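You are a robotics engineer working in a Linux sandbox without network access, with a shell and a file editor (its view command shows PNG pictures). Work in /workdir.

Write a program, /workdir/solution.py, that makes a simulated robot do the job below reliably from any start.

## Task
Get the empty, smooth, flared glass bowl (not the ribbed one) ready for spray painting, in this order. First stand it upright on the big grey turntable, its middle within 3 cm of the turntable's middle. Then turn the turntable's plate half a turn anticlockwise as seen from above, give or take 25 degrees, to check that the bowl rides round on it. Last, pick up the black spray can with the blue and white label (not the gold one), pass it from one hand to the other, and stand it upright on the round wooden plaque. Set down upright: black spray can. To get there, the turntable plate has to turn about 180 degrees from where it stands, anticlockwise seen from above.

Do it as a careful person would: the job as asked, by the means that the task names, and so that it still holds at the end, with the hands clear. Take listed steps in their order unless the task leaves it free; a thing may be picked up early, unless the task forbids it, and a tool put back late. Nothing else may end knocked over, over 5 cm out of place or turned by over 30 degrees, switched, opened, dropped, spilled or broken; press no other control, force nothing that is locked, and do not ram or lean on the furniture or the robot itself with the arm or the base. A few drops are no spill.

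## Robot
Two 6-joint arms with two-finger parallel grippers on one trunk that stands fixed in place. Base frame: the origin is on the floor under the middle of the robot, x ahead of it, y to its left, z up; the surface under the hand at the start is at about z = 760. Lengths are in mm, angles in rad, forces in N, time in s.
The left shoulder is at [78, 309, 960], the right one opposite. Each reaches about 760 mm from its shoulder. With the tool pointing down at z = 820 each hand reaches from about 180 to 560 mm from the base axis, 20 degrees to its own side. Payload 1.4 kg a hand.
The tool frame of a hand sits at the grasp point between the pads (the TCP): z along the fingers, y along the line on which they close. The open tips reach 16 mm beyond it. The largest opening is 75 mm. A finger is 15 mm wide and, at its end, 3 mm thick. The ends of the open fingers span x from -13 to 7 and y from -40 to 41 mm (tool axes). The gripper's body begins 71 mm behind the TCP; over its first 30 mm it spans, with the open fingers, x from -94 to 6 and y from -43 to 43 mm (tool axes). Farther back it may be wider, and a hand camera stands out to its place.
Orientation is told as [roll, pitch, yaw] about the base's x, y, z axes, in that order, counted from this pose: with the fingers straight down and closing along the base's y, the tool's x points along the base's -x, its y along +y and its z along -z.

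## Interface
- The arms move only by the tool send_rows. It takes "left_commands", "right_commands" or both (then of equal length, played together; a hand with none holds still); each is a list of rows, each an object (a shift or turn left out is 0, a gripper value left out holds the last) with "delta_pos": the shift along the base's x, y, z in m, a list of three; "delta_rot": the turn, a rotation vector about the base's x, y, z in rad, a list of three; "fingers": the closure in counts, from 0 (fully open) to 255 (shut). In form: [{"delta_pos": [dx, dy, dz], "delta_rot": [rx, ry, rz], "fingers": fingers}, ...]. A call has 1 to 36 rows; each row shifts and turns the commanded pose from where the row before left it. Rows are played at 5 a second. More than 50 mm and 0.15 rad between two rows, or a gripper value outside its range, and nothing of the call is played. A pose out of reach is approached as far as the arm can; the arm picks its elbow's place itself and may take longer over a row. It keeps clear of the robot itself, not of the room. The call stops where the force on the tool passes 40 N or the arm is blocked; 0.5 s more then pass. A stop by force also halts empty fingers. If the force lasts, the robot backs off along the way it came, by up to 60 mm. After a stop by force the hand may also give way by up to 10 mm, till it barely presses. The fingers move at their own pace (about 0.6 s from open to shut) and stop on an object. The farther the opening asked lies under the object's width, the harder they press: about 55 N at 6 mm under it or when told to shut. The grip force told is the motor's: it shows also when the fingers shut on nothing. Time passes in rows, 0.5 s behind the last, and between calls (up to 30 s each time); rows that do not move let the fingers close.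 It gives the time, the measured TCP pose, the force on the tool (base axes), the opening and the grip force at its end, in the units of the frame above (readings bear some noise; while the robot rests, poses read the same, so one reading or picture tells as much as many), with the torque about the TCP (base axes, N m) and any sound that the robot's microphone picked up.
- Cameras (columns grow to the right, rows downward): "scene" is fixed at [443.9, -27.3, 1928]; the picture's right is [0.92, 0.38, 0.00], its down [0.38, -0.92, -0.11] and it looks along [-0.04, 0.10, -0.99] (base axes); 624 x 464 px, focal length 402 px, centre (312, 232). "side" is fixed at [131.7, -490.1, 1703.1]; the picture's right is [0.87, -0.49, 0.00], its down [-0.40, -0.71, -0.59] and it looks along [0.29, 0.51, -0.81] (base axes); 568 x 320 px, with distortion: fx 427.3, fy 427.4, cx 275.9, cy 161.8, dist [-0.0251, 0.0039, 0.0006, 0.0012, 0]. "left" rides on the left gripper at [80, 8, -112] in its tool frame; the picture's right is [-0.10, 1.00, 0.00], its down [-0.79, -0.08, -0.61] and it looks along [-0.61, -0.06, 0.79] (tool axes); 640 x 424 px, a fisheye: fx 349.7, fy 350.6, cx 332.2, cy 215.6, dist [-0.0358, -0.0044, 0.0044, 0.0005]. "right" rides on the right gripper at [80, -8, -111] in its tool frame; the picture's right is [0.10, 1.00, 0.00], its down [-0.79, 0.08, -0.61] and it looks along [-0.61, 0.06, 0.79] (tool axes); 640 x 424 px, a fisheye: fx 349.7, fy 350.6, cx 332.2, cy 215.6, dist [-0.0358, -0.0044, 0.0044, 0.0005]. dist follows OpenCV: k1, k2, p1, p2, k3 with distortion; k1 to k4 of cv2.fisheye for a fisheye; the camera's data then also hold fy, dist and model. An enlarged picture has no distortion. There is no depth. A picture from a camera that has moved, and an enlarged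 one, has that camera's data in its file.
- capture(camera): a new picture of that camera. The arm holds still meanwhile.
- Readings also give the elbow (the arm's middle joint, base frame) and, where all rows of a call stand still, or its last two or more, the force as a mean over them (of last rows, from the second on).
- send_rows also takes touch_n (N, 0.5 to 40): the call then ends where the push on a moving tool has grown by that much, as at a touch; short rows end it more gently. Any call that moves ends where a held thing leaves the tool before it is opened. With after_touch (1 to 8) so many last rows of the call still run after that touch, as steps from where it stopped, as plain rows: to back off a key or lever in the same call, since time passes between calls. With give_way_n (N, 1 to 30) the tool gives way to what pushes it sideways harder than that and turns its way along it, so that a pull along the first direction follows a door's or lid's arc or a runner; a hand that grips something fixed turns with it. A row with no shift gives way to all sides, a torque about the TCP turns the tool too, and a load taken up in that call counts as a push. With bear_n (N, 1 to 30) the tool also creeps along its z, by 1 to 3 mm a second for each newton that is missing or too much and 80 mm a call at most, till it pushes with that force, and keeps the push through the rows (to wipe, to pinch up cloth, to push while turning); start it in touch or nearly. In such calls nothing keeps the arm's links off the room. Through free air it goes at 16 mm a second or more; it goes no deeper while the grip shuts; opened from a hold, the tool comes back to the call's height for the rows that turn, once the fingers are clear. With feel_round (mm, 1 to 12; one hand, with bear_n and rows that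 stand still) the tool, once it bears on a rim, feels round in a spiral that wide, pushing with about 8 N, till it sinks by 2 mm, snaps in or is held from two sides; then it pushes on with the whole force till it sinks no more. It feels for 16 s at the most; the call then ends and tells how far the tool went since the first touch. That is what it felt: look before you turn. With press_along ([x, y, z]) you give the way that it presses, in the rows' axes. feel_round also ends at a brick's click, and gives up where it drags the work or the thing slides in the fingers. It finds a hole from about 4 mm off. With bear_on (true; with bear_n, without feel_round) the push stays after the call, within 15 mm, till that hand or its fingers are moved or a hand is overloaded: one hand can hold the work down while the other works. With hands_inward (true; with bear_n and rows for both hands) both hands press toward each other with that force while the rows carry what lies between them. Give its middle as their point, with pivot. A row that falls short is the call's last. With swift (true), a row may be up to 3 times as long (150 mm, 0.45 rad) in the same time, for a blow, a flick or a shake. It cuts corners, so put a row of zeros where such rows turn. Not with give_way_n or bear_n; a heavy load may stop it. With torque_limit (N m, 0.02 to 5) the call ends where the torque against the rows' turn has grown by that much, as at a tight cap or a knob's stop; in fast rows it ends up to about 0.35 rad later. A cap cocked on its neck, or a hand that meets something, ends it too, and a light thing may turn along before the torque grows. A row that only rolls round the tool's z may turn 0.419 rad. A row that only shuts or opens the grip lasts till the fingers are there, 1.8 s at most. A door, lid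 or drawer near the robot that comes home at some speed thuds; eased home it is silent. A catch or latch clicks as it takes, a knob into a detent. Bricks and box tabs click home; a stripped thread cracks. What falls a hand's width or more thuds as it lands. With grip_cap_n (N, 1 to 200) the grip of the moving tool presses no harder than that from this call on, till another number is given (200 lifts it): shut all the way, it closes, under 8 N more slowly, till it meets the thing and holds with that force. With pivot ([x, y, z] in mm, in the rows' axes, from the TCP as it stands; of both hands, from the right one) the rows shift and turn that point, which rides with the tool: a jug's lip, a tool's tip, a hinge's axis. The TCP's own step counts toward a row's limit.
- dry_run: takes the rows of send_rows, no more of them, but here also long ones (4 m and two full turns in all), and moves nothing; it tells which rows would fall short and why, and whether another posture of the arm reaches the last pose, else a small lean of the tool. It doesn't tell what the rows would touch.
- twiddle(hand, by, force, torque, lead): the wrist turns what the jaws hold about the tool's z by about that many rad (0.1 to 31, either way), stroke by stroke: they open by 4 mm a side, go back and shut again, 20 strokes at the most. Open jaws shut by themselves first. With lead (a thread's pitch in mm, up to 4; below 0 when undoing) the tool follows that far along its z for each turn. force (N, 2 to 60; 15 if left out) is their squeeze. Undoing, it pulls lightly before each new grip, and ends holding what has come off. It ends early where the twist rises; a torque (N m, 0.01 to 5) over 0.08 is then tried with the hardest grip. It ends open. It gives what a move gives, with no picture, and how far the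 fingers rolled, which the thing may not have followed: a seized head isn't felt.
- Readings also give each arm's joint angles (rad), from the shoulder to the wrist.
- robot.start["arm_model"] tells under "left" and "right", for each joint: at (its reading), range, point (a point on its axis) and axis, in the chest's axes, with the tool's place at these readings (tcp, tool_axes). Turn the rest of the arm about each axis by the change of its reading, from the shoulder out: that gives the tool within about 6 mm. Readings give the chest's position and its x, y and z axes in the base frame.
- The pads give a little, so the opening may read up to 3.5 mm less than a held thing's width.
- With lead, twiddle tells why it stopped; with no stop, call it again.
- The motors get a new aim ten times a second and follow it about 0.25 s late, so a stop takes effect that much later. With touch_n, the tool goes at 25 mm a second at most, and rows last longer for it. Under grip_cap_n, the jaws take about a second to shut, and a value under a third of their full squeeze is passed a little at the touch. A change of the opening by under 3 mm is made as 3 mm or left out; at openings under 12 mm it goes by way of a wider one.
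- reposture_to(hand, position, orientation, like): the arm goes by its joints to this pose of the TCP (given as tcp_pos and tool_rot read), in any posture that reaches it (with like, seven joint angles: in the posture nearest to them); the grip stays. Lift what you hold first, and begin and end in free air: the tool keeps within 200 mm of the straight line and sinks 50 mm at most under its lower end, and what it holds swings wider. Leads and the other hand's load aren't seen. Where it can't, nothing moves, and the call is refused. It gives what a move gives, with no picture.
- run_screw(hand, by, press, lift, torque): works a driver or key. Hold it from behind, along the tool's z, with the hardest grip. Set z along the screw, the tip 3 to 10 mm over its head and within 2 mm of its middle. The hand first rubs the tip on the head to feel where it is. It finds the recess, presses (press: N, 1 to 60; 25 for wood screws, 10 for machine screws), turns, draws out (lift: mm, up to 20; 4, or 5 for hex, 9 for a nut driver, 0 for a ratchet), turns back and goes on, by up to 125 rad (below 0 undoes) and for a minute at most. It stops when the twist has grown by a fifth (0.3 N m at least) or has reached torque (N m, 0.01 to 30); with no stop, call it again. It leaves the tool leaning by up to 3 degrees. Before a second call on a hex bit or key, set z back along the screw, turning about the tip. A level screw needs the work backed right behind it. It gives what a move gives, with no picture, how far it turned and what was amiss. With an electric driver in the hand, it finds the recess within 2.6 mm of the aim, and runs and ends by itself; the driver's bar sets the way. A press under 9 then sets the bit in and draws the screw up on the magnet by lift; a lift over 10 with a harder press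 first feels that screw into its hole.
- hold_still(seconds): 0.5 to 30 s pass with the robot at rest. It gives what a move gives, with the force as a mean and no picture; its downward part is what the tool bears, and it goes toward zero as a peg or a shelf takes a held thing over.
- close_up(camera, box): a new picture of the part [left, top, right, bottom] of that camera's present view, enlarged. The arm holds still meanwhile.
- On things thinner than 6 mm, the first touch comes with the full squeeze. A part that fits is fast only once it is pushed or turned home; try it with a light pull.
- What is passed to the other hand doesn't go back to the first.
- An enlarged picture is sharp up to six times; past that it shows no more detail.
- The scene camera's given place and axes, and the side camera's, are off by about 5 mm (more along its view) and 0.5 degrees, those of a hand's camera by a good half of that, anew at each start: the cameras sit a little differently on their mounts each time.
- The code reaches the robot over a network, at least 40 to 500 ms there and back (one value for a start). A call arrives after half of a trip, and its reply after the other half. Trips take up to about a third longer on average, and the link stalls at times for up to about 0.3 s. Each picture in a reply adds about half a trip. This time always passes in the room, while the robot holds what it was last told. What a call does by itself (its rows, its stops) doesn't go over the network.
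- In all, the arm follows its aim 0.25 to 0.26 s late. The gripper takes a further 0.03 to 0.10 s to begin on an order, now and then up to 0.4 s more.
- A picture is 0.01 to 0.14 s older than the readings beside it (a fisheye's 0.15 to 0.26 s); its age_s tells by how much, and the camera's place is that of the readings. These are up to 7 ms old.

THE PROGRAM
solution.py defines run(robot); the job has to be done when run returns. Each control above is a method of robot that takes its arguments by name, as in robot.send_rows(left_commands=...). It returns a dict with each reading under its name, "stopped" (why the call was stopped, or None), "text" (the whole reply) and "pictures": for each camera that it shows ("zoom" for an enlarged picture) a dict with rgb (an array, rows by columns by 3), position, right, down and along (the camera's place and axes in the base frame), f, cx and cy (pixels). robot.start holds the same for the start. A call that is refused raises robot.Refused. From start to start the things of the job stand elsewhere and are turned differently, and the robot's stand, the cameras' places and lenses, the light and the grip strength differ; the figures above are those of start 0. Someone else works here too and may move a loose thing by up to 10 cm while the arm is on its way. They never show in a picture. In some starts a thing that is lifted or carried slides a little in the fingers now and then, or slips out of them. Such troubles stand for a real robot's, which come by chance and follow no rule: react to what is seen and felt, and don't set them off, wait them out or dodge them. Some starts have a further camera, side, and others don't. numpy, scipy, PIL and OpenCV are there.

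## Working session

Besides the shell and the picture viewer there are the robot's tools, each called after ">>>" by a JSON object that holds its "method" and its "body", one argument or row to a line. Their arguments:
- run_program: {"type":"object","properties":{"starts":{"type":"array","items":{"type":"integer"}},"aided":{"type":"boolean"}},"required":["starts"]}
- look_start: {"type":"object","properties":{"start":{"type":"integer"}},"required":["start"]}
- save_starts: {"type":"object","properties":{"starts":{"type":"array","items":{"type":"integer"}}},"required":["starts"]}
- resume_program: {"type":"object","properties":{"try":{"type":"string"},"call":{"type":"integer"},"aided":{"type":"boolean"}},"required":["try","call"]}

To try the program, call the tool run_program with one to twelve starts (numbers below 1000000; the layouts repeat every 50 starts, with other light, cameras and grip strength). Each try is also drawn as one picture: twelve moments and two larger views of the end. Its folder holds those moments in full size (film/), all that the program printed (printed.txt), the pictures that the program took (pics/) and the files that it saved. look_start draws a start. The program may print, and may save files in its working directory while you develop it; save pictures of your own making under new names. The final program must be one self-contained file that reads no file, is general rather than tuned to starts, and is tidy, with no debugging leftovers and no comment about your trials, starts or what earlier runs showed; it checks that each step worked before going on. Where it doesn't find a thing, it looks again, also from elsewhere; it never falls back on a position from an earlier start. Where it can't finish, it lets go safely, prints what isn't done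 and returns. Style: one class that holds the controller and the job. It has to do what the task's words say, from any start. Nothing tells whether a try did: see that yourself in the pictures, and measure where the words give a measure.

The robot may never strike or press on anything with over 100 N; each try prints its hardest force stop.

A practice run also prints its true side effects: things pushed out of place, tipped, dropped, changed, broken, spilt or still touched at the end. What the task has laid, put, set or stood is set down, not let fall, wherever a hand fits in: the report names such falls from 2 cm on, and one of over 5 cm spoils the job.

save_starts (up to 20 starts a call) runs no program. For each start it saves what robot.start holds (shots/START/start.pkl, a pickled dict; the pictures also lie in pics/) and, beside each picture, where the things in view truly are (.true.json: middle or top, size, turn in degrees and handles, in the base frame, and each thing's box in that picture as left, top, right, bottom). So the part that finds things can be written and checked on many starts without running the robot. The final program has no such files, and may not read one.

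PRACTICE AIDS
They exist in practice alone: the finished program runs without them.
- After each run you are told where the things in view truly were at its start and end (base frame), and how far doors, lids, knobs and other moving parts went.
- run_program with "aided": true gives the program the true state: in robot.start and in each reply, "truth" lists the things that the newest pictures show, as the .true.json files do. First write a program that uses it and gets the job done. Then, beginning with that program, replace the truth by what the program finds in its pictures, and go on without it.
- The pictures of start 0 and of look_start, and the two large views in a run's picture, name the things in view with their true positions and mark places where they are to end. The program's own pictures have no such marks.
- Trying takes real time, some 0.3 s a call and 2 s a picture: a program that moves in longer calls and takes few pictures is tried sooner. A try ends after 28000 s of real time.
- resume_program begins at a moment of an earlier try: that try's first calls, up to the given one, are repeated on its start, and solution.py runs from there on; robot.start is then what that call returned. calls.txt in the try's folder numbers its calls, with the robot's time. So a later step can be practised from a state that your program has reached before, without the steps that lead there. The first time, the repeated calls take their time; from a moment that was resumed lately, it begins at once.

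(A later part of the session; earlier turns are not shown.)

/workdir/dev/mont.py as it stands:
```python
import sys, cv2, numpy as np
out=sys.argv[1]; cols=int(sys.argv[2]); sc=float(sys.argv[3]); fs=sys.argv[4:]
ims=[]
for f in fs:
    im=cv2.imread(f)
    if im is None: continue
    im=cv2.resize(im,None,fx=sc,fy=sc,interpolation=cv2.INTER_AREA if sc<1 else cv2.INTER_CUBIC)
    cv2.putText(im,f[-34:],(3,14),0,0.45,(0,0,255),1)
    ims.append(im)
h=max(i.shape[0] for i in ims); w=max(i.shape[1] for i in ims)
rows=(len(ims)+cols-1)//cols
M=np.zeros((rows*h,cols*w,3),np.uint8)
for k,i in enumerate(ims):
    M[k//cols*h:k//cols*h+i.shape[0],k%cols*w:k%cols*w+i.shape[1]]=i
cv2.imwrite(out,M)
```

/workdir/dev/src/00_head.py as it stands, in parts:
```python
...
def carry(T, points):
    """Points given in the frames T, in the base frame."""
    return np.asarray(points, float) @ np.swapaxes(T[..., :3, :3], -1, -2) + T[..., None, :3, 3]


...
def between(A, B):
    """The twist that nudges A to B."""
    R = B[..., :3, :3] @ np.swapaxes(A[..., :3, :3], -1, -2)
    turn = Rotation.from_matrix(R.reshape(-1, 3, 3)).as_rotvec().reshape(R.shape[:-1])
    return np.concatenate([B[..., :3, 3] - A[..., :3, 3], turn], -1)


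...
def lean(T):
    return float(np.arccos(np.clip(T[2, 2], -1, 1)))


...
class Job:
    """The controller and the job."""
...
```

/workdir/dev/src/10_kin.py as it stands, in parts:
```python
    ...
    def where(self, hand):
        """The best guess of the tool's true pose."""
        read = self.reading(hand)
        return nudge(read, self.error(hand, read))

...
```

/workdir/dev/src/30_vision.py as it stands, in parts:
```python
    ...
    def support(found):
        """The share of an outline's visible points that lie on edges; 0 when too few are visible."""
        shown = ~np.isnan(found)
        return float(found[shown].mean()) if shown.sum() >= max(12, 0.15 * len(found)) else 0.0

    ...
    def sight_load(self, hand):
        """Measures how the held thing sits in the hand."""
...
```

```bash
cd /workdir/runs/018_start36; grep -v '   [lr] ' log.txt | awk -F'[# ]' '$2>=125 && $2<=186' | cut -c1-200; python3 /workdir/dev/mont.py /workdir/tmp/m.png 3 0.8 v155.jpg v159.jpg v169.jpg v174.jpg v178.jpg v182.jpg
```

```text
#125 t304 INSPECT plaque sup 0.71 at [406.2  40.7 760. ] | vs true [-1.8  7.7  0. ] tilt 0.0/0 z760.0
#126 t304 INSPECT bowl sup 0.75 at [ 564.8 -181.7  786. ] | vs true [-0.2  7.3  0. ] tilt 0.0/0 z786.0
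#127 t304 INSPECT can sup 0.68 at [513.6 233.5 760. ] | vs true [-1.4  7.5  0.5] tilt 0.0/0 z760.0 dyaw -0
#128 t304 TURN 180.5 true 180.8 left 1
#128 t304 MOVE_CAN
#128 t304 TAKE left can [  2.6   0.  217.5]z[-5.   0.  -8.7]
#131 t319 SIGHT left can sup 0.80 change [-1.  -1.   7.4] [ 0.  -0.4 -0.1] err [-5.3 10.  -0.9] [-0.2  1.   0.8] | vs true [-1.4  7.5  0.5] tilt 0.0/0 z760.0 dyaw -0
#135 t325 SIGHT left can sup 0.82 change [ 0.3  0.2 -0.4] [-0.1 -0.2 -0. ] err [-5.3 10.4 -1.4] [-0.3  0.9  0.8] | vs true [-1.4  7.5  0.5] tilt 0.0/0 z760.0 dyaw -0
#138 t330 SIGHT left can sup 0.84 change [ 1.3 -0.7 -0.3] [-0.  -0.  -0.1] err [-4.1 10.  -1.9] [-0.3  0.8  0.7] | vs true [-1.4  7.5  0.5] tilt 0.0/0 z760.0 dyaw -0
#139 t333 LIFT left
#143 t339 LOAD left can sup 0.88 change [ 0.1 -0.5  0.1] [-0.2 -0.1 -0.2] | vs true [-0.7  8.5  1. ] tilt 0.3/0 z788.0 dyaw -0
#143 t339 BRING left [480. 175. 760.]z[ 0.  0. 10.]
#146 t344 LOAD left can sup 0.88 change [-2.5  2.2  0.4] [ 0.6  0.7 -0.8] | vs true [-1.1  7.1  1.7] tilt 0.9/0 z786.0 dyaw -2
#146 t344 TAKE right can [ -6.1  -3.5 125. ]z[-8.7 -5.  -0. ]
#151 t361 SIGHT right can sup 0.72 change [-0.4 -1.4 -3.7] [-1.1  0.2  0.1] err [-10.2   7.5   0.9] [ 0.3 -0.5 -0.2] | vs true [-1.1  8.1  1.7] tilt 0.9/0 z786.0 dyaw -2
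#155 t367 SIGHT right can sup 0.78 change [1.1 0.1 1.3] [-0.1  0.3 -0.2] err [-9.1  7.5  2.3] [ 0.2 -0.3 -0.4] | vs true [-1.1  8.1  1.7] tilt 0.9/0 z786.0 dyaw -2
#159 t374 SIGHT right can sup 0.89 REJECTED change [ 0.1  0.  -0. ] [ 0.  -0.  -0.1] err [-8.9  7.5  2.7] [ 0.2 -0.4 -0.4] | vs true [-0.1  8.1  1.7] tilt 0.9/0 z786.0 dyaw -2
#169 t397 LOAD right can sup 0.98 change [-1.5  1.5  0.2] [ 0.1  0.9 -0.1] | vs true [0.3 8.  3.9] tilt 1.6/1 z785.0 dyaw -2
#169 t397 DELIVER right plaque
#171 t397 INSPECT plaque sup 0.69 at [406.2  40.7 760. ] | vs true [-1.8  7.7  0. ] tilt 0.0/0 z760.0
#171 t397 BRING right [406.2  40.7 772. ]z[ 0.  0. 10.]
#174 t405 SIGHT right plaque sup 0.00 REJECTED change [-0.  -0.  -0.2] [-0. -0. -0.] err [-8.3  9.1  4.1] [ 0.8 -0.7 -0.4] | vs true [-1.8  7.7  0. ] tilt 0.0/0 z760.0
#176 t405 INSPECT plaque sup 0.70 at [406.9  40.3 760. ] | vs true [-1.1  7.3  0. ] tilt 0.0/0 z760.0
#176 t405 SET_DOWN right 
#178 t408 LOAD right can sup 0.60 change [-13.2   1.3 -16.8] [ 1.6 10.8  0.2] | vs true [  8.6   8.  -18.8] tilt 12.7/1 z795.0 dyaw -2
#179 t413 SAY Setback: the right arm is held back.
#182 t416 LOAD right can sup 0.46 change [-4.4 -2.1 -3.4] [-0.8  2.4  0.8] | vs true [  8.1   4.8 -23.4] tilt 18.2/18 z767.0 dyaw -3
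#183 t420 SAY Setback: the right arm is held back.
#186 t424 LOAD right can sup 0.47 change [  2.2  -3.1 -14.5] [ 0.9 -2.7  0.5] | vs true [  4.   -1.  -39.1] tilt 19.2/20 z767.0 dyaw -3
```

View /workdir/tmp/m.png

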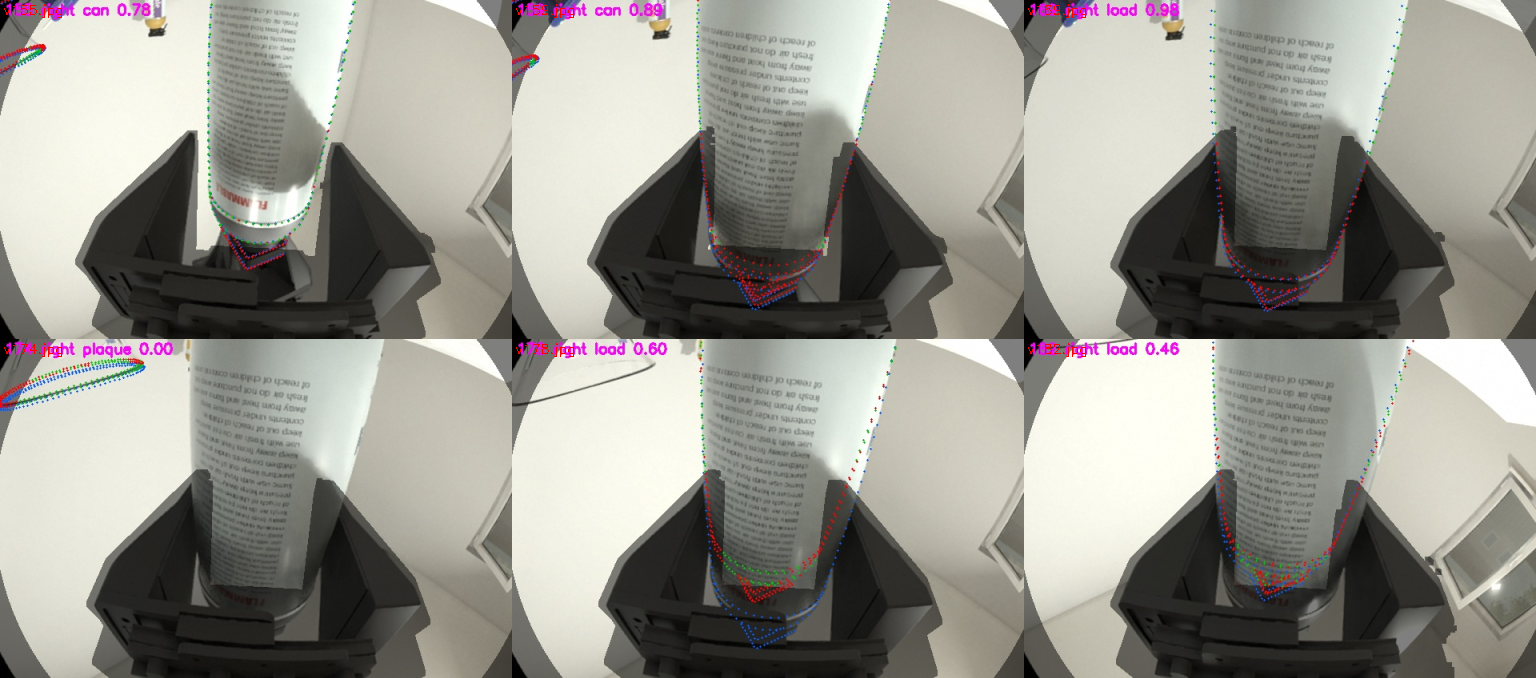

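```bash
cd /workdir/dev; cat replay.py; cat st1.py; cat t24.py; cat lib.py | head -40; ls ../runs | sed 's/_.*//' | uniq -c | tr '\n' ' '
```

```text
import sys,glob,pickle,numpy as np,time
exec(''.join(open(f).read() for f in sorted(glob.glob('/workdir/dev/src/*.py'))))
np.set_printoptions(precision=1,suppress=True,linewidth=200)
class R: pass
def state(run,n):
    D=pickle.load(open(f'/workdir/runs/{run}/dump.pkl','rb'))
    d=[d for d in D if d[0]<=n][-1]
    _,hand,now,pic,things,held,mount,sightings,truth=d
    r=R(); r.start=now; j=Job(r); j.things=dict(things); j.held=dict(held); j.mount=mount; j.sightings=sightings
    return j,hand,pic,truth
import re,glob,sys,numpy as np
rows=[]
for f in sorted(sum([glob.glob(f'/workdir/runs/{p}*/log.txt') for p in sys.argv[1:]],[])):
    k=None
    for l in open(f):
        if ' TAKE ' in l: k=0; what=l.split()[4]; g=l.split(what)[1].strip()
        elif ' SIGHT ' in l and k is not None and k<3:
            sup=float(re.search(r'sup ([\d.]+)',l)[1]); m=re.search(r'change \[(.*?)\] \[(.*?)\]',l); d=np.array(m[1].split(),float); r=np.array(m[2].split(),float)
            rows.append((what,k,sup,np.linalg.norm(d),np.linalg.norm(r),f.split('/')[3],l.split()[0],g)); k+=1
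        elif 'SAY' in l: k=None
for what in('bowl','can'):
    for k in range(3):
        R=[r for r in rows if r[0]==what and r[1]==k]; a=np.array([r[2:5] for r in R])
        print(what,k,len(R),'sup',np.percentile(a[:,0],[0,5,50]).round(2),'d',np.percentile(a[:,1],[50,90,97,100]).round(1),'rot',np.percentile(a[:,2],[50,90,100]).round(1))
for r in rows:
    if r[1]>0 and r[3]>5 or r[3]>20 or r[2]<0.5: print(r[0],r[1],r[2],round(r[3],1),round(r[4],1),*r[5:])
from t17 import *
import copy
def setpose(j,h,P):
    j.now=dict(j.now); j.now[h+'_tcp_pos']=P[:3,3]; j.now[h+'_tool_rot']=Rotation.from_matrix((P@FINGERS_DOWN)[:3,:3]).as_euler('xyz')
rng=np.random.default_rng(1)
for s in map(int,sys.argv[1:]):
    j=setup(s); j.overview=j.picture(j.robot.start['pictures']['scene']); j.overview['rgb']=np.full_like(j.overview['rgb'],200)
    j.footing=np.vstack([carry(T, j.ring(FOOT_R[name], 0, 12)[:, :3])[:, :2] for name, T in j.things.items()])
    t0=time.time(); c,h,g,e=j.plan_move('bowl',j.things['plate'][None]); out=f'{s:2d} bowl {c:.1f} {h} {len(j.free_spots("bowl",30))}'
    j.things['bowl']=j.things['plate'].copy(); t0=time.time()
    try:
        h,a,m,b=j.plan_pass(); out+=f' | n{len(j.free_spots("can",45))} {h} {j.plan_cost:.1f} {desc(a)} -> {desc(b)} at {m[:3,3]} {time.time()-t0:.1f}s'
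        t=OTHER[h]; ok=0
        for k in range(4):
            seat=inv(b)@pose(rng.normal(size=3)*[3,3,4],rng.normal(size=3)*[0.025,0.025,0.03])
            ok+=j.landing(t,('can',seat),nudge(m,np.r_[rng.normal(size=3)*4,0,0,rng.normal()*0.04])@inv(seat),j.can_spot()) is not None
        out+=f' land {ok}/4'
    except Setback as e: out+=' | '+str(e)
    print(out,flush=True)
import numpy as np, cv2, json, pickle, glob
from scipy.spatial.transform import Rotation as Rot
DOWN=np.diag([-1.,1.,-1.])
SIDE={'left':1.,'right':-1.}
def tool_R(rpy): return Rot.from_euler('xyz',rpy).as_matrix()@DOWN
def rpy_of(R): return Rot.from_matrix(R@DOWN).as_euler('xyz')
def rv(v): return Rot.from_rotvec(v).as_matrix()
def unit(v): v=np.asarray(v,float); return v/np.linalg.norm(v,axis=-1,keepdims=True)
L1,L2A,L2B,L3,L4,OFF=264.,245.,60.,73.8,166.4,44.1
L2=np.hypot(L2A,L2B); A2=np.arctan2(L2B,L2A)
LO=np.array([-2.583,-1.536,0.035,-1.536,-1.536,-2.059]); HI=np.array([2.583,2.059,3.054,1.536,1.536,2.059])
def canon(hand,q):
    s=SIDE[hand]
    return np.array([-s*q[0],q[1],q[3],q[4],s*(q[5]-np.pi/2),-s*q[6]])
def uncanon(hand,c):
    s=SIDE[hand]
    return [-s*c[0],c[1],0.,c[2],c[3],s*c[4]+np.pi/2,-s*c[5]]
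def fk(hand,c):
    c=np.asarray(c,float); y,a,b,w,t,r=np.moveaxis(c,-1,0)
    e=np.stack([np.cos(y),np.sin(y),0*y],-1); n=np.stack([-np.sin(y),np.cos(y),0*y],-1); up=np.array([0,0,1.])
    D=lambda an: np.sin(an)[...,None]*e+np.cos(an)[...,None]*up
    sh=np.array([60,300*SIDE[hand],960.])+20*e
    el=sh+L1*D(a); wr=el+L2*D(a+b-A2); d=D(a+b+w); C=wr+L3*d
    z=np.cos(t)[...,None]*d+np.sin(t)[...,None]*n
    x0=D(a+b+w+np.pi/2); y0=np.cross(z,x0)
    x=np.cos(r)[...,None]*x0+np.sin(r)[...,None]*y0
    R=np.stack([x,np.cross(z,x),z],-1)
    return C+L4*z+OFF*x,R,(sh,el,wr,C,x0,n)
def ik(hand,p,R):
    p=np.asarray(p,float); x=R[...,0]; z=R[...,2]
    C=p-L4*z-OFF*x-np.array([60,300*SIDE[hand],960.])
    y=np.arctan2(C[...,1],C[...,0]); cy,sy=np.cos(y),np.sin(y)
    t=np.arcsin(np.clip(-sy*z[...,0]+cy*z[...,1],-1,1))
    pit=np.arctan2(cy*z[...,0]+sy*z[...,1],z[...,2])%(2*np.pi)
    u=np.hypot(C[...,0],C[...,1])-20-L3*np.sin(pit); v=C[...,2]-L3*np.cos(pit)
    d=np.hypot(u,v); k=(d*d-L1*L1-L2*L2)/(2*L1*L2); g=np.arccos(np.clip(k,-1,1))
    a=np.arctan2(u,v)-np.arctan2(L2*np.sin(g),L1+L2*np.cos(g)); b=g+A2
    x0=np.stack([np.cos(pit)*cy,np.cos(pit)*sy,-np.sin(pit)],-1); y0=np.cross(z,x0)
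    r=np.arctan2((x*y0).sum(-1),(x*x0).sum(-1))
    c=np.stack([y,a,b,pit-a-b,t,r],-1)
      1 003       1 004       1 005       3 006       6 007       1 008       2 009       1 010       8 011       1 012       1 013       1 014       8 015       8 016      12 017      12 018 
```

```bash
cd /workdir/runs/018_start36; ls pics | sed -n '1,12p;60,75p'; sed -n 176,180p calls.txt | cut -c1-200; python3 - <<'E'
import pickle
D=pickle.load(open('dump.pkl','rb'))
d=[d for d in D if d[0]==178][0]
print(d[3].keys()); print(d[-1]['black spray paint can']); print(d[-1]['flared bowl'])
E
cat /workdir/dev/t17.py
```

```text
000_left.json
000_left.png
000_right.json
000_right.png
000_scene.json
000_scene.png
000_side.json
000_side.png
007_scene.json
007_scene.png
008_zoom.json
008_zoom.png
090_zoom.png
096_right.json
096_right.png
108_scene.json
108_scene.png
109_zoom.json
109_zoom.png
110_zoom.json
110_zoom.png
111_zoom.json
111_zoom.png
112_zoom.json
112_zoom.png
113_zoom.json
113_zoom.png
119_right.json
176 406.8 s close_up
177 408.3 s send_rows
178 408.8 s capture
179 413.0 s send_rows
180 415.0 s send_rows
dict_keys(['position', 'right', 'down', 'along', 'f', 'cx', 'cy', 'fy', 'dist', 'model', 'age_s', 'camera', 'eye', 'tool'])
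{'name': 'black spray paint can', 'centre': [408.0, 29.0, 909.0], 'size': [66.0, 66.0, 228.0], 'yaw': 151.0, 'tilt': 1, 'foot_top_z': [795.0, 1024.0]}
{'name': 'flared bowl', 'centre': [565.0, -189.0, 833.0], 'size': [180.0, 180.0, 94.0], 'yaw': 35.0, 'tilt': 0, 'foot_top_z': [786.0, 880.0]}
import sys,glob,pickle,numpy as np,time
exec(''.join(open(f).read() for f in sorted(glob.glob('/workdir/dev/src/[0-5]*.py'))))
import lib
np.set_printoptions(precision=0,suppress=True,linewidth=200)
class R: pass
def setup(s):
    r=R(); r.start=dict(lib.start(s)); T=lib.truth(s)
    for h in SIDE:
        P=Job.chain(h,[1.25*SIDE[h],-0.35,1.65,1.25,0,0])[0]
        r.start[h+'_tcp_pos']=P[:3,3]; r.start[h+'_tool_rot']=Rotation.from_matrix((P@FINGERS_DOWN)[:3,:3]).as_euler('xyz')
    j=Job(r); tt=np.array(T['turntable']['top']); a=radians(T['turntable']['yaw']+90)
    at=lambda n:pose([*T[n]['centre'][:2],760])
    j.things={'plate':pose(tt),'plaque':at('round wooden plaque'),'bowl':at('flared bowl'),'can':at('black spray paint can')@spin(radians(T['black spray paint can']['yaw'])),'ribbed':pose(tt+spin(a)[:3,:3]@[10,544,-26])}
    return j
def desc(g): return f'h{g[2,3]:.0f} tilt{np.degrees(np.arccos(-g[2,2])):.0f} cam{"up" if g[2,0]>0.1 else "dn"}'
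if __name__=='__main__':
  for s in map(int,sys.argv[1:]) if len(sys.argv)>1 else range(40):
    j=setup(s); t0=time.time(); out=f'{s:2d} '
    c,h,g,e=j.plan_move('bowl',j.things['plate'][None]); out+=f'bowl {c:.1f} {h} {time.time()-t0:.1f}s'
    j.things['bowl']=j.things['plate'].copy(); t0=time.time()
    try:
        h,W=j.plan_stroke(pi); out+=f' | turn {h} {j.plan_cost:.1f} n{len(W)} tilt{np.degrees(np.arccos(-W[0,2,2])):.0f} {time.time()-t0:.1f}s'
    except Setback as e: out+=' | '+str(e)
    t0=time.time()
    try:
        h,a,m,b=j.plan_pass(); out+=f' | can {h} {j.plan_cost:.1f} {desc(a)} -> {desc(b)} at {m[:2,3]} {time.time()-t0:.1f}s'
    except Setback as e: out+=' | '+str(e)
    print(out,flush=True)
```

```bash
cd /workdir/dev; cat > t25.py <<'E'
"""offline replay of sight_load on logged pictures:  t25.py tag runprefix..."""
from replay import *
import json,re
from PIL import Image
NM={'bowl':'flared bowl','can':'black spray paint can'}
def cases(prefixes):
    for p in prefixes:
        for run in sorted(glob.glob(f'/workdir/runs/{p}*/')):
            try: D={d[0]:d for d in pickle.load(open(run+'dump.pkl','rb'))}
            except Exception: continue
            pics={}
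            for f in glob.glob(run+'pics/*.json'):
                if f.endswith(('left.json','right.json')):
                    J=json.load(open(f)); J=J.get('camera',J); pics[tuple(np.round(J['position'],1))]=f[:-4]+'png'
            off={}
            for l in open(run+'log.txt'):
                m=re.search(r'INSPECT plate sup 0.9.*vs true \[(.*?)\]',l)
                if m: off=np.array(m[1].split(),float)
                if ' LOAD ' in l:
                    d=D[int(l.split()[0][1:])]; f=pics.get(tuple(np.round(d[3]['position'],1)))
                    if f: yield run.split('/')[-2],d,f,off
class Rob:
    def capture(s,camera): return {'pictures':{camera:s.raw}}
def job(d,f):
    n,hand,now,pic,things,held,mount,sightings,truth=d
    r=Rob(); r.start=now; r.raw={**pic,'rgb':np.array(Image.open(f).convert('RGB'))}
    j=Job(r); j.things=dict(things); j.held=dict(held); j.mount=mount; j.sightings=sightings; j.pause=lambda *a,**k:None
    al=j.align
    def align(*a,**k):
        o=al(*a,**k); j.sup=j.support(o[2]); return o
    j.align=align
    return j,hand,truth
if __name__=='__main__':
    out=[]
    for run,d,f,off in cases(sys.argv[2:]):
        j,hand,truth=job(d,f); name,a=j.held[hand]; T=j.where(hand); j.sight_load(hand); b=j.held[hand][1]; t=truth.get(NM[name])
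        if not t: continue
        h={'bowl':47,'can':113.5}[name]
        kind=name if name=='bowl' else 'head' if inv(a)[2,3]>190 else 'bodyup' if inv(a)[2,0]>0 else 'bodydn'
        e=[carry(T@s,[(0,0,h)])[0]-t['centre']-off for s in (a,b)]
        out.append((run,d[0],kind,j.sup,between(T@a,T@b),e[0],e[1],np.degrees(lean(T@a)),np.degrees(lean(T@b)),t['tilt']))
    pickle.dump(out,open(f'/workdir/tmp/load_{sys.argv[1]}.pkl','wb')); print(len(out))
E
python3 -c "
import json;print(json.load(open('/workdir/runs/018_start36/pics/096_right.json')))"; time python3 t25.py old 011 015 016 017 018
```

```text
{'position': [374.5, -95.1, 908.7], 'right': [-0.5044, 0.4396, -0.7432], 'down': [0.2942, 0.8967, 0.3307], 'along': [0.8118, -0.0518, -0.5816], 'f': 349.7, 'cx': 332.2, 'cy': 215.6, 'fy': 350.6, 'dist': [-0.0358, -0.0044, 0.0044, 0.0005], 'model': 'fisheye', 'age_s': 0.233}Traceback (most recent call last):
  File "/workdir/dev/t25.py", line 40, in <module>
    e=[carry(T@s,[(0,0,h)])[0]-t['centre']-off for s in (a,b)]
       ~~~~~~~~~~~~~~~~~~~~~~~~~~~~~~~~~~~^~~~
TypeError: unsupported operand type(s) for -: 'float' and 'dict'

real	0m2.099s
user	0m2.073s
sys	0m0.130s
```

```bash
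cd /workdir/dev; grep INSPECT ../runs/011_start3/log.txt | head -3; sed -i "s/off={}/off=np.zeros(3)/; s/INSPECT plate sup 0.9/INSPECT plate sup [01].[089]/" t25.py; time python3 t25.py old 011 015 016 017 018
cat > t26.py <<'E'
import sys,pickle,numpy as np
np.set_printoptions(precision=1,suppress=True,linewidth=200)
o=pickle.load(open(f'/workdir/tmp/load_{sys.argv[1]}.pkl','rb'))
for kind in('bowl','head','bodyup','bodydn'):
    R=[r for r in o if r[2]==kind and not(r[0]=='018_start36' and r[1]>178)]
    P=lambda v:np.percentile(v,[50,90,97,100])
    print(kind,len(R),'sup',np.percentile([r[3] for r in R],[0,5,50]).round(2)*100,'xy',P([np.linalg.norm(r[6][:2]) for r in R]),'z',P([abs(r[6][2]) for r in R]),'tilt',P([abs(r[8]-r[9]) for r in R]),'| before: xy',P([np.linalg.norm(r[5][:2]) for r in R]),'z',P([abs(r[5][2]) for r in R]),'tilt',P([abs(r[7]-r[9]) for r in R]))
    for r in R:
        if np.linalg.norm(r[4][:3])>6 or np.linalg.norm(r[4][3:])>0.07 or abs(r[8]-r[9])>3.5 or abs(r[6][2])>8:
            print('   ',r[0],r[1],f'{r[3]:.2f} ch',r[4][:3],np.degrees(r[4][3:]),'err',r[5],'->',r[6],f'tilt {r[7]:.1f}->{r[8]:.1f}/{r[9]}')
E
python3 t26.py old
```

```text
#6 t13 INSPECT plate sup 0.88 at [ 568.9 -240.8  786. ] | vs true [-9.1  1.2 -0. ] tilt 0.0/None z0
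#7 t13 INSPECT plaque sup 0.75 at [ 288.6 -180.3  760. ] | vs true [-6.4  0.7  0. ] tilt 0.0/0 z760.0
#8 t13 INSPECT bowl sup 0.88 at [570.8  38.4 760. ] | vs true [-6.2  0.4 -0. ] tilt 0.0/0 z760.0
373
bowl 120 sup [44. 56. 73.] xy [ 3.8  8.9 14.4 15.6] z [ 2.1  4.4 11.4 16.5] tilt [ 0.5  1.3  2.6 12. ] | before: xy [ 3.2  9.4 14.3 23.2] z [ 2.   4.  12.9 25.8] tilt [0.6 1.4 2.3 9.7]
    011_start5 211 0.58 ch [ 7.   3.6 -2.5] [ 2.3 -1.8 -0. ] err [-0.1 -0.9  2.8] -> [5.5 0.8 0.3] tilt 1.5->1.7/1
    011_start5 218 0.56 ch [ 5.1 -5.7  7.6] [-3.4 -3.5 -0. ] err [ 6.2 -1.1  0.4] -> [ 8.5 -4.   7.8] tilt 1.4->5.1/3
    011_start5 224 0.55 ch [-2.1 -6.6  8.8] [-3.2 -1.8 -0. ] err [ 8.3 -4.5  6.2] -> [ 4.7 -8.5 14.9] tilt 0.3->3.6/5
    011_start5 233 0.64 ch [-15.8   9.  -17.6] [-3.5  8.8 -0.3] err [  7.9 -12.6  18.7] -> [-0.7 -0.7  1.7] tilt 9.7->0.2/0
    011_start5 239 0.51 ch [ 4.7 21.5 -8.3] [ 4.1 -9.9  0.3] err [ 12.8 -19.4  25.8] -> [ 9.4 -1.3 16.5] tilt 1.3->12.0/0
    011_start8 42 0.71 ch [ 5.4  4.5 -3.6] [ 1.3 -0.2  0. ] err [-0.2 -4.9  3.8] -> [ 5.  -1.4  0.2] tilt 0.0->1.3/0
    015_start10 57 0.66 ch [ 2.1  4.4 -8.2] [0.7 1.4 0. ] err [-5.5 -0.4  8.6] -> [-2.3  3.5  0.3] tilt 0.7->2.2/2
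    015_start16 53 0.66 ch [25.5 -3.5 11.1] [ -3.5 -10.9  -0.3] err [-1.3 -1.6  1.2] -> [15.4 -2.2 11.6] tilt 1.2->10.2/2
    015_start9 48 0.72 ch [ 7.9  6.2 -2.6] [ 2. -1. -0.] err [-0.8  1.4  3. ] -> [6.3 5.9 0.4] tilt 0.5->1.9/1
    015_start9 58 0.83 ch [-11.4   2.6   0.1] [ 1.2  3.3 -0. ] err [6.8 2.1 2.6] -> [-1.9  3.7  2.6] tilt 0.9->3.1/4
    016_start25 54 0.62 ch [17.2 -1.5  7.4] [-2.4 -6.8 -0. ] err [-10.   -7.6   0.1] -> [ 1.6 -7.2  7.3] tilt 1.9->5.4/2
    016_start29 56 0.78 ch [-5.   5.4 -2.4] [ 1.2  2.  -0. ] err [ 6.4 -1.9  2.4] -> [3.  2.4 0. ] tilt 0.9->2.8/2
    016_start5 44 0.72 ch [ 8.5  2.5 -2.9] [ 1.6 -1.2 -0. ] err [-0.3 -1.5  4. ] -> [ 7.2 -0.3  1. ] tilt 0.7->1.4/1
    016_start5 54 0.76 ch [-6.3 -2.6  3.2] [-0.9  0.9  0. ] err [ 7.3  1.1 -1.7] -> [ 1.8 -0.8  1.4] tilt 1.6->2.7/3
    017_start14 57 0.84 ch [ -8.5   5.1 -14.5] [-2.5  2.7  0.1] err [  3.9 -13.6  19. ] -> [-2.3 -6.4  4.4] tilt 0.9->4.4/3
    017_start22 51 0.79 ch [-11.2   1.9  -8.7] [-2.8  2.8  0.1] err [ -5.2 -10.5  20.4] -> [-14.1  -6.4  11.6] tilt 1.2->5.1/3
    017_start24 57 0.62 ch [ 3.2 -5.1 -1. ] [-1.8 -0.7  0. ] err [-2.8  5.4  0.2] -> [-0.2  1.8 -0.8] tilt 1.2->1.9/2
    017_start26 58 0.58 ch [ 3.7 -3.  -4.5] [-1.3 -0.1  0. ] err [-4.   4.2  6.4] -> [-0.4  2.3  1.9] tilt 1.2->1.8/1
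    018_start33 54 0.77 ch [-0.8 -7.4 -4.3] [-2.1  1.3  0. ] err [-1.7  3.6  6.9] -> [-1.5 -2.1  2.6] tilt 0.7->1.9/2
    018_start36 48 0.51 ch [ 8.9  6.2 -1.7] [ 1.  -2.6  0. ] err [ 1.2 -1.6  2.4] -> [8.  3.8 0.6] tilt 0.7->2.1/1
    018_start36 58 0.66 ch [-3.8  5.3 -2.9] [ 1.5  1.8 -0.1] err [ 9.9 -2.3  2. ] -> [ 7.6  1.8 -1. ] tilt 1.5->3.4/4
    018_start53 44 0.66 ch [7.3 5.5 0.1] [ 2.1 -1.1  0. ] err [ 0.6 -1.1  2. ] -> [7.  2.7 2. ] tilt 0.2->2.3/1
    018_start56 54 0.59 ch [  6.4 -11.7  11.1] [-7.2 -3.5 -0. ] err [-1.  -0.8  0.5] -> [ 2.6 -6.7 11.2] tilt 1.4->7.4/2
head 130 sup [65. 69. 81.] xy [ 4.7  8.1  9.9 15.2] z [1.6 4.1 5.6 6.3] tilt [0.8 2.8 4.2 5.3] | before: xy [ 4.6  8.6 10.  15.4] z [ 1.5  4.3  5.8 12.8] tilt [0.6 2.5 4.3 5.3]
    011_start3 202 0.82 ch [-10.   -1.5 -12.1] [ 0.3  2.  -0.1] err [ 8.3  1.4 12.8] -> [ 2.3 -0.7  0.6] tilt 0.5->2.5/3
    011_start4 131 0.75 ch [-6.9 -1.9  0.6] [-0.6  1.9 -0. ] err [ 0.9 -4.1  1.6] -> [-2.3 -4.8  2.1] tilt 0.3->1.7/1
    011_start4 136 0.79 ch [7.6 0.3 0. ] [-0.1 -2.4 -1. ] err [-1.3 -6.1  1.1] -> [ 1.5 -5.6  1. ] tilt 0.2->2.6/3
    011_start6 178 0.74 ch [-0.9 13.8  3.1] [ 4.6  0.2 -0. ] err [0.5 5.1 2.8] -> [0.1 9.8 5.6] tilt 0.2->4.5/1
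    011_start6 184 0.75 ch [-0.5  0.4 -0. ] [0.1 0.2 0. ] err [2.3 8.  4.3] -> [2.2 8.1 4.3] tilt 0.3->0.5/5
    011_start8 134 0.73 ch [ 5.9 15.7  2.4] [ 4.7 -1.7  0.1] err [ 1.3 -8.5  2.9] -> [ 3.9 -2.1  4.9] tilt 0.1->4.9/1
    011_start8 154 0.65 ch [-0.4  4.1  0.8] [ 1.4  0.1 -0. ] err [ 0.4  0.2 -0.7] -> [0.2 1.5 0.1] tilt 1.4->0.2/4
    015_start10 127 0.78 ch [6.2 2.2 0.6] [ 0.8 -1.8  0.1] err [0.9 0.3 1.8] -> [3.6 0.9 2.4] tilt 0.6->1.4/1
    015_start11 151 0.68 ch [ 1.9 13.3  1.6] [ 3.9 -0.6  0.1] err [-0.2 -0.1  2.1] -> [0.4 5.6 3.6] tilt 0.8->3.2/1
    015_start11 155 0.69 ch [-2.4 -5.6 -0.5] [-1.8  0.7  0.1] err [-0.7  5.9  2.7] -> [-1.6  3.9  2. ] tilt 0.7->2.6/5
    015_start12 115 0.78 ch [-0.7 -8.  -4.1] [-2.6  0.3  0.7] err [1.5 0.2 1.5] -> [ 1.4 -2.7 -2.8] tilt 0.6->2.8/1
    015_start13 160 0.67 ch [ 0.9 -6.8  1.4] [-2.8 -0.4 -0.4] err [-1.2 -9.8  4.9] -> [ -1.1 -10.9   6.2] tilt 0.1->2.8/2
    015_start9 325 0.72 ch [-1.6 11.3 -0.2] [4.6 0.7 0.2] err [0.8 1.7 1.1] -> [0.5 3.8 0.4] tilt 0.7->5.2/1
    016_start25 181 0.76 ch [ 7.7  4.6 -5.8] [ 1.1 -1.7  0.1] err [-10.5  -7.6   8.7] -> [-6.2 -5.1  2.8] tilt 0.2->1.9/2
    016_start29 142 0.72 ch [-4.4 10.7  2.3] [3.7 1.6 0. ] err [ 1.7 -0.6  2.3] -> [0.4 2.8 4.4] tilt 0.6->3.8/1
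    016_start29 146 0.71 ch [-0.1  0.3  0.1] [0.1 0.  0.2] err [1.8 2.1 4. ] -> [1.7 2.2 4.1] tilt 0.6->0.7/5
    016_start35 323 0.78 ch [ 6.4  2.6 -2. ] [ 1.  -2.8  0.1] err [ 2.7 -3.  -1.8] -> [ 3.5 -2.5 -4. ] tilt 0.9->3.3/2
    016_start39 164 0.79 ch [1.6 8.1 1.3] [ 3.2 -0.3  0.1] err [-3.8 -0.8  1. ] -> [-2.7  1.   2.3] tilt 1.9->2.4/0
    017_start19 143 0.77 ch [6.  0.1 1.2] [-0.1 -1.9 -0.2] err [ 2.8 -1.1  1. ] -> [ 5.  -0.8  2.1] tilt 0.4->1.6/1
    017_start19 147 0.80 ch [-5.2  3.2 -0.4] [ 0.9  1.4 -0.3] err [ 4.2 -5.2  3.9] -> [ 1.9 -3.7  3.4] tilt 0.5->1.9/2
    017_start20 139 0.77 ch [-6.5  4.2  0.7] [1.2 1.8 1. ] err [5.9 9.1 0.6] -> [ 2.9 11.   1.2] tilt 0.2->2.3/0
    017_start22 208 0.72 ch [-0.4  9.   2.2] [ 3.3  0.6 -0.3] err [5.4 2.1 3.4] -> [6.2 4.5 5.4] tilt 0.9->3.8/3
    017_start22 218 0.73 ch [-0.2 -0.1 -0.1] [-0.1  0.1 -0.1] err [4.1 6.2 5.3] -> [4.1 6.3 5.2] tilt 0.4->0.3/4
    017_start24 172 0.75 ch [-2.8 -8.7 -0.1] [-2.6  0.4  2.1] err [ 4.  -0.7  3.1] -> [ 1.8 -4.1  2.7] tilt 0.9->3.5/2
    018_start33 139 0.72 ch [14.5 -2.5  2.9] [-0.8 -5.5 -0.1] err [ 5.8 -1.   0.5] -> [ 9.3 -1.8  3. ] tilt 0.7->5.1/1
    018_start33 143 0.78 ch [-6.9  4.7 -1.3] [ 1.8  2.5 -0.1] err [ 8.4 -4.2  5.1] -> [ 6.4 -3.1  3.6] tilt 0.8->3.7/6
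    018_start33 153 0.72 ch [-0.2 -0.1 -0.1] [-0.   0.1 -0. ] err [ 8.6 -3.6  3.9] -> [ 8.6 -3.7  3.8] tilt 0.7->0.7/6
    018_start33 156 0.76 ch [-5.6  4.6 -1.3] [ 1.6  2.1 -0.1] err [ 8.3 -3.   5.4] -> [ 6.8 -1.6  4. ] tilt 0.9->3.2/5
    018_start33 193 0.78 ch [ 3.7 -5.   1. ] [-1.5 -1.1 -0.2] err [4.3 0.1 0.8] -> [ 5.8 -1.9  1.7] tilt 1.0->0.9/1
    018_start34 166 0.86 ch [-5.4 -3.  -1. ] [-1.   1.9  0. ] err [4.6 0.3 4.3] -> [ 2.9 -0.8  3.2] tilt 1.7->1.9/2
    018_start37 168 0.73 ch [11.4 10.4  2.4] [ 3.4 -3.8  0.2] err [1.  7.7 3.8] -> [ 4.9 11.3  5.6] tilt 0.8->5.8/1
    018_start37 179 0.80 ch [-5.2 -2.8 -7.5] [-1.   1.7  0.2] err [2.3 2.  5.8] -> [ 0.5  1.2 -1.7] tilt 0.8->1.5/0
    018_start52 147 0.77 ch [-1.6  6.2  1.5] [ 2.5  0.9 -0.1] err [2.8 0.4 2.6] -> [2.9 1.7 3.7] tilt 2.2->4.6/1
bodyup 82 sup [58. 62. 79.] xy [ 5.   9.6 11.6 17.6] z [1.8 4.5 5.4 6.8] tilt [1.1 2.7 3.2 3.9] | before: xy [ 4.5  8.4 11.9 15.9] z [ 2.1  5.2  6.4 10.2] tilt [1.1 2.5 3.3 4.7]
    011_start0 163 0.77 ch [ 1.9 -6.6 -0.8] [-2.1 -0.7  0.9] err [-0.1 -3.2  3.9] -> [ 0.4 -5.6  3.1] tilt 1.2->1.1/0
    011_start1 136 0.86 ch [ 2.   6.7 -0.3] [ 2.3 -1.   2.9] err [ 3.5 -5.4  0.4] -> [ 3.6 -3.2 -0.1] tilt 0.2->2.3/0
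    011_start3 147 0.71 ch [ 5.7 -5.2 -0.3] [-1.4 -2.3 -2.4] err [ 6.4 -0.1  4.8] -> [ 7.7 -2.4  4.4] tilt 0.8->1.9/1
    011_start7 146 0.88 ch [-0.3 -9.   0.1] [-2.5  0.5  2.9] err [ 8.3 -1.5  0.1] -> [ 8.8 -5.4  0.1] tilt 0.8->2.8/2
    011_start7 154 0.90 ch [9.3 1.6 0.2] [ 0.6 -3.1  1.1] err [-1.8 -3.6  0.8] -> [ 1.3 -3.1  0.9] tilt 0.9->2.5/2
    011_start8 213 0.63 ch [ 8.9 -3.3 -0.3] [-1.  -3.3  2.3] err [ 3.  -7.2  3.3] -> [ 5.4 -8.6  2.9] tilt 0.7->2.7/0
    015_start10 155 0.76 ch [-1.3  9.2  1.7] [ 2.8  0.8 -1.6] err [5.4 0.3 2.9] -> [5.5 4.  4.5] tilt 0.7->2.6/3
    015_start11 181 0.65 ch [-4.1  6.2 -1.2] [ 2.1  1.  -1.7] err [0.8 3.7 3.4] -> [-1.4  5.6  2.2] tilt 0.5->2.0/3
    015_start11 191 0.60 ch [-3.1  1.5 -7.3] [0.3 1.3 1.1] err [11.  -7.  10.2] -> [10.4 -6.2  2.9] tilt 2.3->1.0/4
    015_start12 141 0.83 ch [1.3 7.6 0.2] [ 2.  -0.3  0.4] err [ 4.2 -1.5 -6. ] -> [ 4.8  2.1 -5.9] tilt 0.8->2.3/2
    015_start16 205 0.80 ch [-0.1 -8.6  0.5] [-2.2  0.5  2.3] err [-3.6  0.8  2.7] -> [-2.9 -3.3  3. ] tilt 1.1->3.0/1
    015_start5 148 0.67 ch [ 3.9 -8.8 -0.2] [-2.5 -1.6 -1.3] err [ 3.4  0.9 -2.9] -> [ 4.1 -2.9 -3.2] tilt 1.1->2.6/2
    015_start5 158 0.63 ch [6.4 4.6 0.4] [ 1.3 -1.7 -0.4] err [ 1.4 -1.7 -0.3] -> [ 4.4  0.4 -0. ] tilt 0.1->2.1/1
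    016_start25 219 0.80 ch [-5.7 -4.5 -0. ] [-1.4  1.9  3.9] err [-10.1 -11.1   3.3] -> [-12.1 -12.7   3.2] tilt 0.8->1.6/3
    016_start29 168 0.79 ch [ 5.2  0.5 -0.1] [ 0.1 -1.3  0.4] err [-0.9  1.9  3.3] -> [1.8 2.2 3.2] tilt 0.3->1.4/5
    016_start30 168 0.58 ch [-5.8  4.2 -3.1] [ 1.9  1.8 -0.2] err [-2.9  4.3  1.8] -> [-5.2  4.7 -1.5] tilt 1.3->3.9/0
    016_start30 178 0.61 ch [7.9 0.3 2.6] [-0.4 -2.5 -0.5] err [-5.2  4.3 -0.3] -> [-2.3  5.4  2.3] tilt 1.1->1.4/3
    017_start14 157 0.84 ch [ 6.4  4.3 -1.2] [ 1.2 -2.  -0.9] err [-1.2 -2.7  2.1] -> [ 1.3 -0.7  0.8] tilt 0.2->2.5/2
    017_start15 161 0.92 ch [ 7.7 -5.2 -0.4] [-1.2 -2.2  0.3] err [-2.4  2.9  0.3] -> [ 1.   0.1 -0.1] tilt 1.2->1.3/1
    017_start15 175 0.87 ch [ 0.7 -5.4 -4.6] [ 0.2 -0.5 -0.7] err [-0.8  5.3  6.3] -> [-1.1 -0.4  1.7] tilt 1.4->1.4/1
    017_start18 163 0.63 ch [-2.2 -9.1 -3.3] [-3.7  0.5 -0.1] err [0.9 0.6 2.1] -> [-0.3 -1.1 -1.4] tilt 1.8->3.1/1
    017_start19 170 0.72 ch [ 10.9 -11.9   0.5] [-3.7 -3.2  3.6] err [ 0.7 -3.6  4.7] -> [ 5.2 -8.2  5.1] tilt 1.8->3.5/2
    017_start20 168 0.86 ch [ 5.6 -3.1  0. ] [-0.8 -2.  -2.2] err [6.8 8.  1.9] -> [8.6 6.6 1.8] tilt 0.7->2.8/2
    017_start22 180 0.89 ch [ 2.1  7.  -0.3] [ 2.3 -0.4  2.2] err [0.9 0.9 2.5] -> [2.4 3.3 2.1] tilt 0.3->2.0/0
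    017_start24 206 0.79 ch [-3.2 20.4  0.5] [ 6.   1.  -0.9] err [ 2.3 -6.9  1.3] -> [1.1 1.6 1.3] tilt 1.0->5.3/3
    017_start26 173 0.85 ch [ 6.4 -3.7 -0.6] [-1.  -1.9 -1.3] err [-5.2  6.7  4.4] -> [-2.6  5.   3.8] tilt 0.5->2.0/2
    017_start27 135 0.76 ch [-0.6  7.8  0.1] [ 2.7 -0.   2. ] err [0.1 2.9 1. ] -> [-0.4  5.3  0.9] tilt 0.1->2.7/0
    017_start28 172 0.76 ch [ 5.2 -3.5 -0.2] [-1.4 -1.4  0.9] err [-0.5  2.1  0.7] -> [1.8 1.3 0.4] tilt 0.4->1.6/1
    018_start31 141 0.86 ch [ 2.9  6.  -0.1] [ 1.6 -0.8  0.8] err [ 0.1 -5.7  1.1] -> [ 1.5 -3.   1. ] tilt 0.4->1.5/0
    018_start34 139 0.62 ch [-4.  7.  0.] [2.4 0.6 0.4] err [3.8 0.5 0.4] -> [1.1 2.7 0.3] tilt 0.3->2.3/0
    018_start50 168 0.89 ch [ 0.9 -8.3 -0.8] [-2.6  0.2  2.1] err [-4.8  5.6  6.5] -> [-3.5  2.5  5.7] tilt 0.9->1.7/1
    018_start53 147 0.89 ch [ -4.  -11.6  -1.1] [-3.6  1.1  1.9] err [4.6 0.2 6.3] -> [ 2.9 -4.4  5.2] tilt 1.5->2.2/1
bodydn 33 sup [ 0.  0. 73.] xy [ 5.1  9.5 15.7 16.5] z [ 6.2 22.2 23.9 28.9] tilt [ 1.   3.4  6.9 12. ] | before: xy [ 5.   8.1 13.1 16.4] z [ 3.1 10.6 11.6 14.8] tilt [0.9 2.9 3.4 3.6]
    011_start4 159 0.92 ch [4.6 8.8 0.4] [ 1.6 -0.9 -0.1] err [ 3.1 -7.5  0.7] -> [ 5.8 -1.9  1.1] tilt 0.7->1.4/2
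    011_start4 194 0.75 ch [ 0.3  0.5 -9.7] [ 0.7 -0.4  0. ] err [ 7.9 -0.3 -9.3] -> [  7.5  -1.2 -19. ] tilt 0.2->0.7/2
    011_start4 228 0.60 ch [-3.8 -7.7 -2.2] [ 1.2 -1.1  0.5] err [-0.  -5.4  3.2] -> [ -5.9 -15.4   0.9] tilt 0.4->2.0/1
    011_start4 252 0.68 ch [3.8 6.3 8.6] [ 2.9 -1.6 -0.1] err [ -6.6 -15.   -1.1] -> [ -6.  -14.5   7.3] tilt 0.5->3.5/3
    011_start4 256 0.48 ch [12.4 15.5 10.9] [ 5.6 -4.5 -0.3] err [ -4.7 -12.  -10.2] -> [-1.2 -7.6 -0.2] tilt 0.4->7.4/4
    011_start4 288 0.62 ch [ 8.2 11.9 -9.9] [ 6.2 -4.3  0.2] err [ 3.1 -3.2  3.3] -> [ 2.9 -3.4 -7.6] tilt 0.3->7.7/1
    011_start4 314 0.77 ch [2.1 3.2 0.7] [ 2.8 -1.8  0.1] err [ 4.3 -0.9 -0.4] -> [ 2.8 -3.2 -0. ] tilt 1.7->5.1/1
    011_start4 347 0.61 ch [  2.3   2.9 -24.1] [ 1.2 -1.1  0.2] err [ 1.6 -4.5  2.4] -> [  1.7  -3.9 -21.8] tilt 0.4->1.8/1
    011_start4 371 0.52 ch [  0.4  -1.1 -13.3] [-0.7 -0.2  1.1] err [ 2.2 -4.  -9.1] -> [  2.1  -3.8 -22.3] tilt 0.1->0.6/3
    011_start4 374 0.63 ch [ -1.5  -2.2 -12.3] [-0.8  0.4 -0.5] err [  4.7  -1.2 -11.4] -> [  4.1  -1.8 -23.7] tilt 0.5->1.1/3
    011_start4 406 0.77 ch [ 2.7  2.1 -9. ] [ 0.5 -0.4 -0.1] err [ 0.8 -5.5  1.5] -> [ 2.6 -4.3 -7.5] tilt 0.5->1.1/1
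    011_start4 431 0.75 ch [ 1.4 -0.3 -6. ] [-0.1 -0.8  0.1] err [ 1.  -3.6 -2.6] -> [ 0.8 -3.8 -8.6] tilt 0.6->0.5/1
    011_start4 436 0.60 ch [ -0.3   1.3 -12.6] [0.8 0.1 1.2] err [  4.5  -2.1 -10.7] -> [  4.3  -2.3 -23.3] tilt 0.4->0.5/2
    011_start4 471 0.66 ch [ -2.3   6.3 -11.5] [ 2.1  1.  -0. ] err [ 3.7 -5.   1.2] -> [  3.4  -2.8 -10.4] tilt 0.6->2.6/2
    011_start4 495 0.68 ch [-1.  -2.4 -1.2] [-1.5  0.7 -0.1] err [  2.2  -2.9 -10.8] -> [  2.7  -2.3 -12. ] tilt 0.3->1.4/1
    011_start4 498 0.59 ch [ -0.4   0.1 -14.1] [0.1 0.  0.1] err [  4.5  -2.2 -14.8] -> [  4.2  -2.2 -28.9] tilt 1.4->1.4/1
    011_start4 530 0.73 ch [  2.4   4.3 -11.7] [ 1.4 -1.   0. ] err [ 3.1 -5.2  1.2] -> [  3.5  -3.8 -10.6] tilt 0.9->2.1/2
    016_start35 268 0.98 ch [-15.2   2.7   0.9] [ 0.2  1.6 -0.2] err [ 5.9 -1.9  3.6] -> [-6.1  0.2  4.4] tilt 0.4->2.0/1
    018_start36 178 0.63 ch [-13.8   1.2 -16.2] [ 1.6 11.2  0.2] err [1.6 2.  0.7] -> [  9.7   0.2 -18.4] tilt 1.7->13.0/1
    018_start54 156 0.88 ch [ 0.1 -0.  -0.1] [-0.6 -0.1  0. ] err [5.6 5.4 8.6] -> [5.5 6.6 8.5] tilt 0.8->0.2/1
real	1m28.900s
user	1m23.563s
sys	0m4.961s
```

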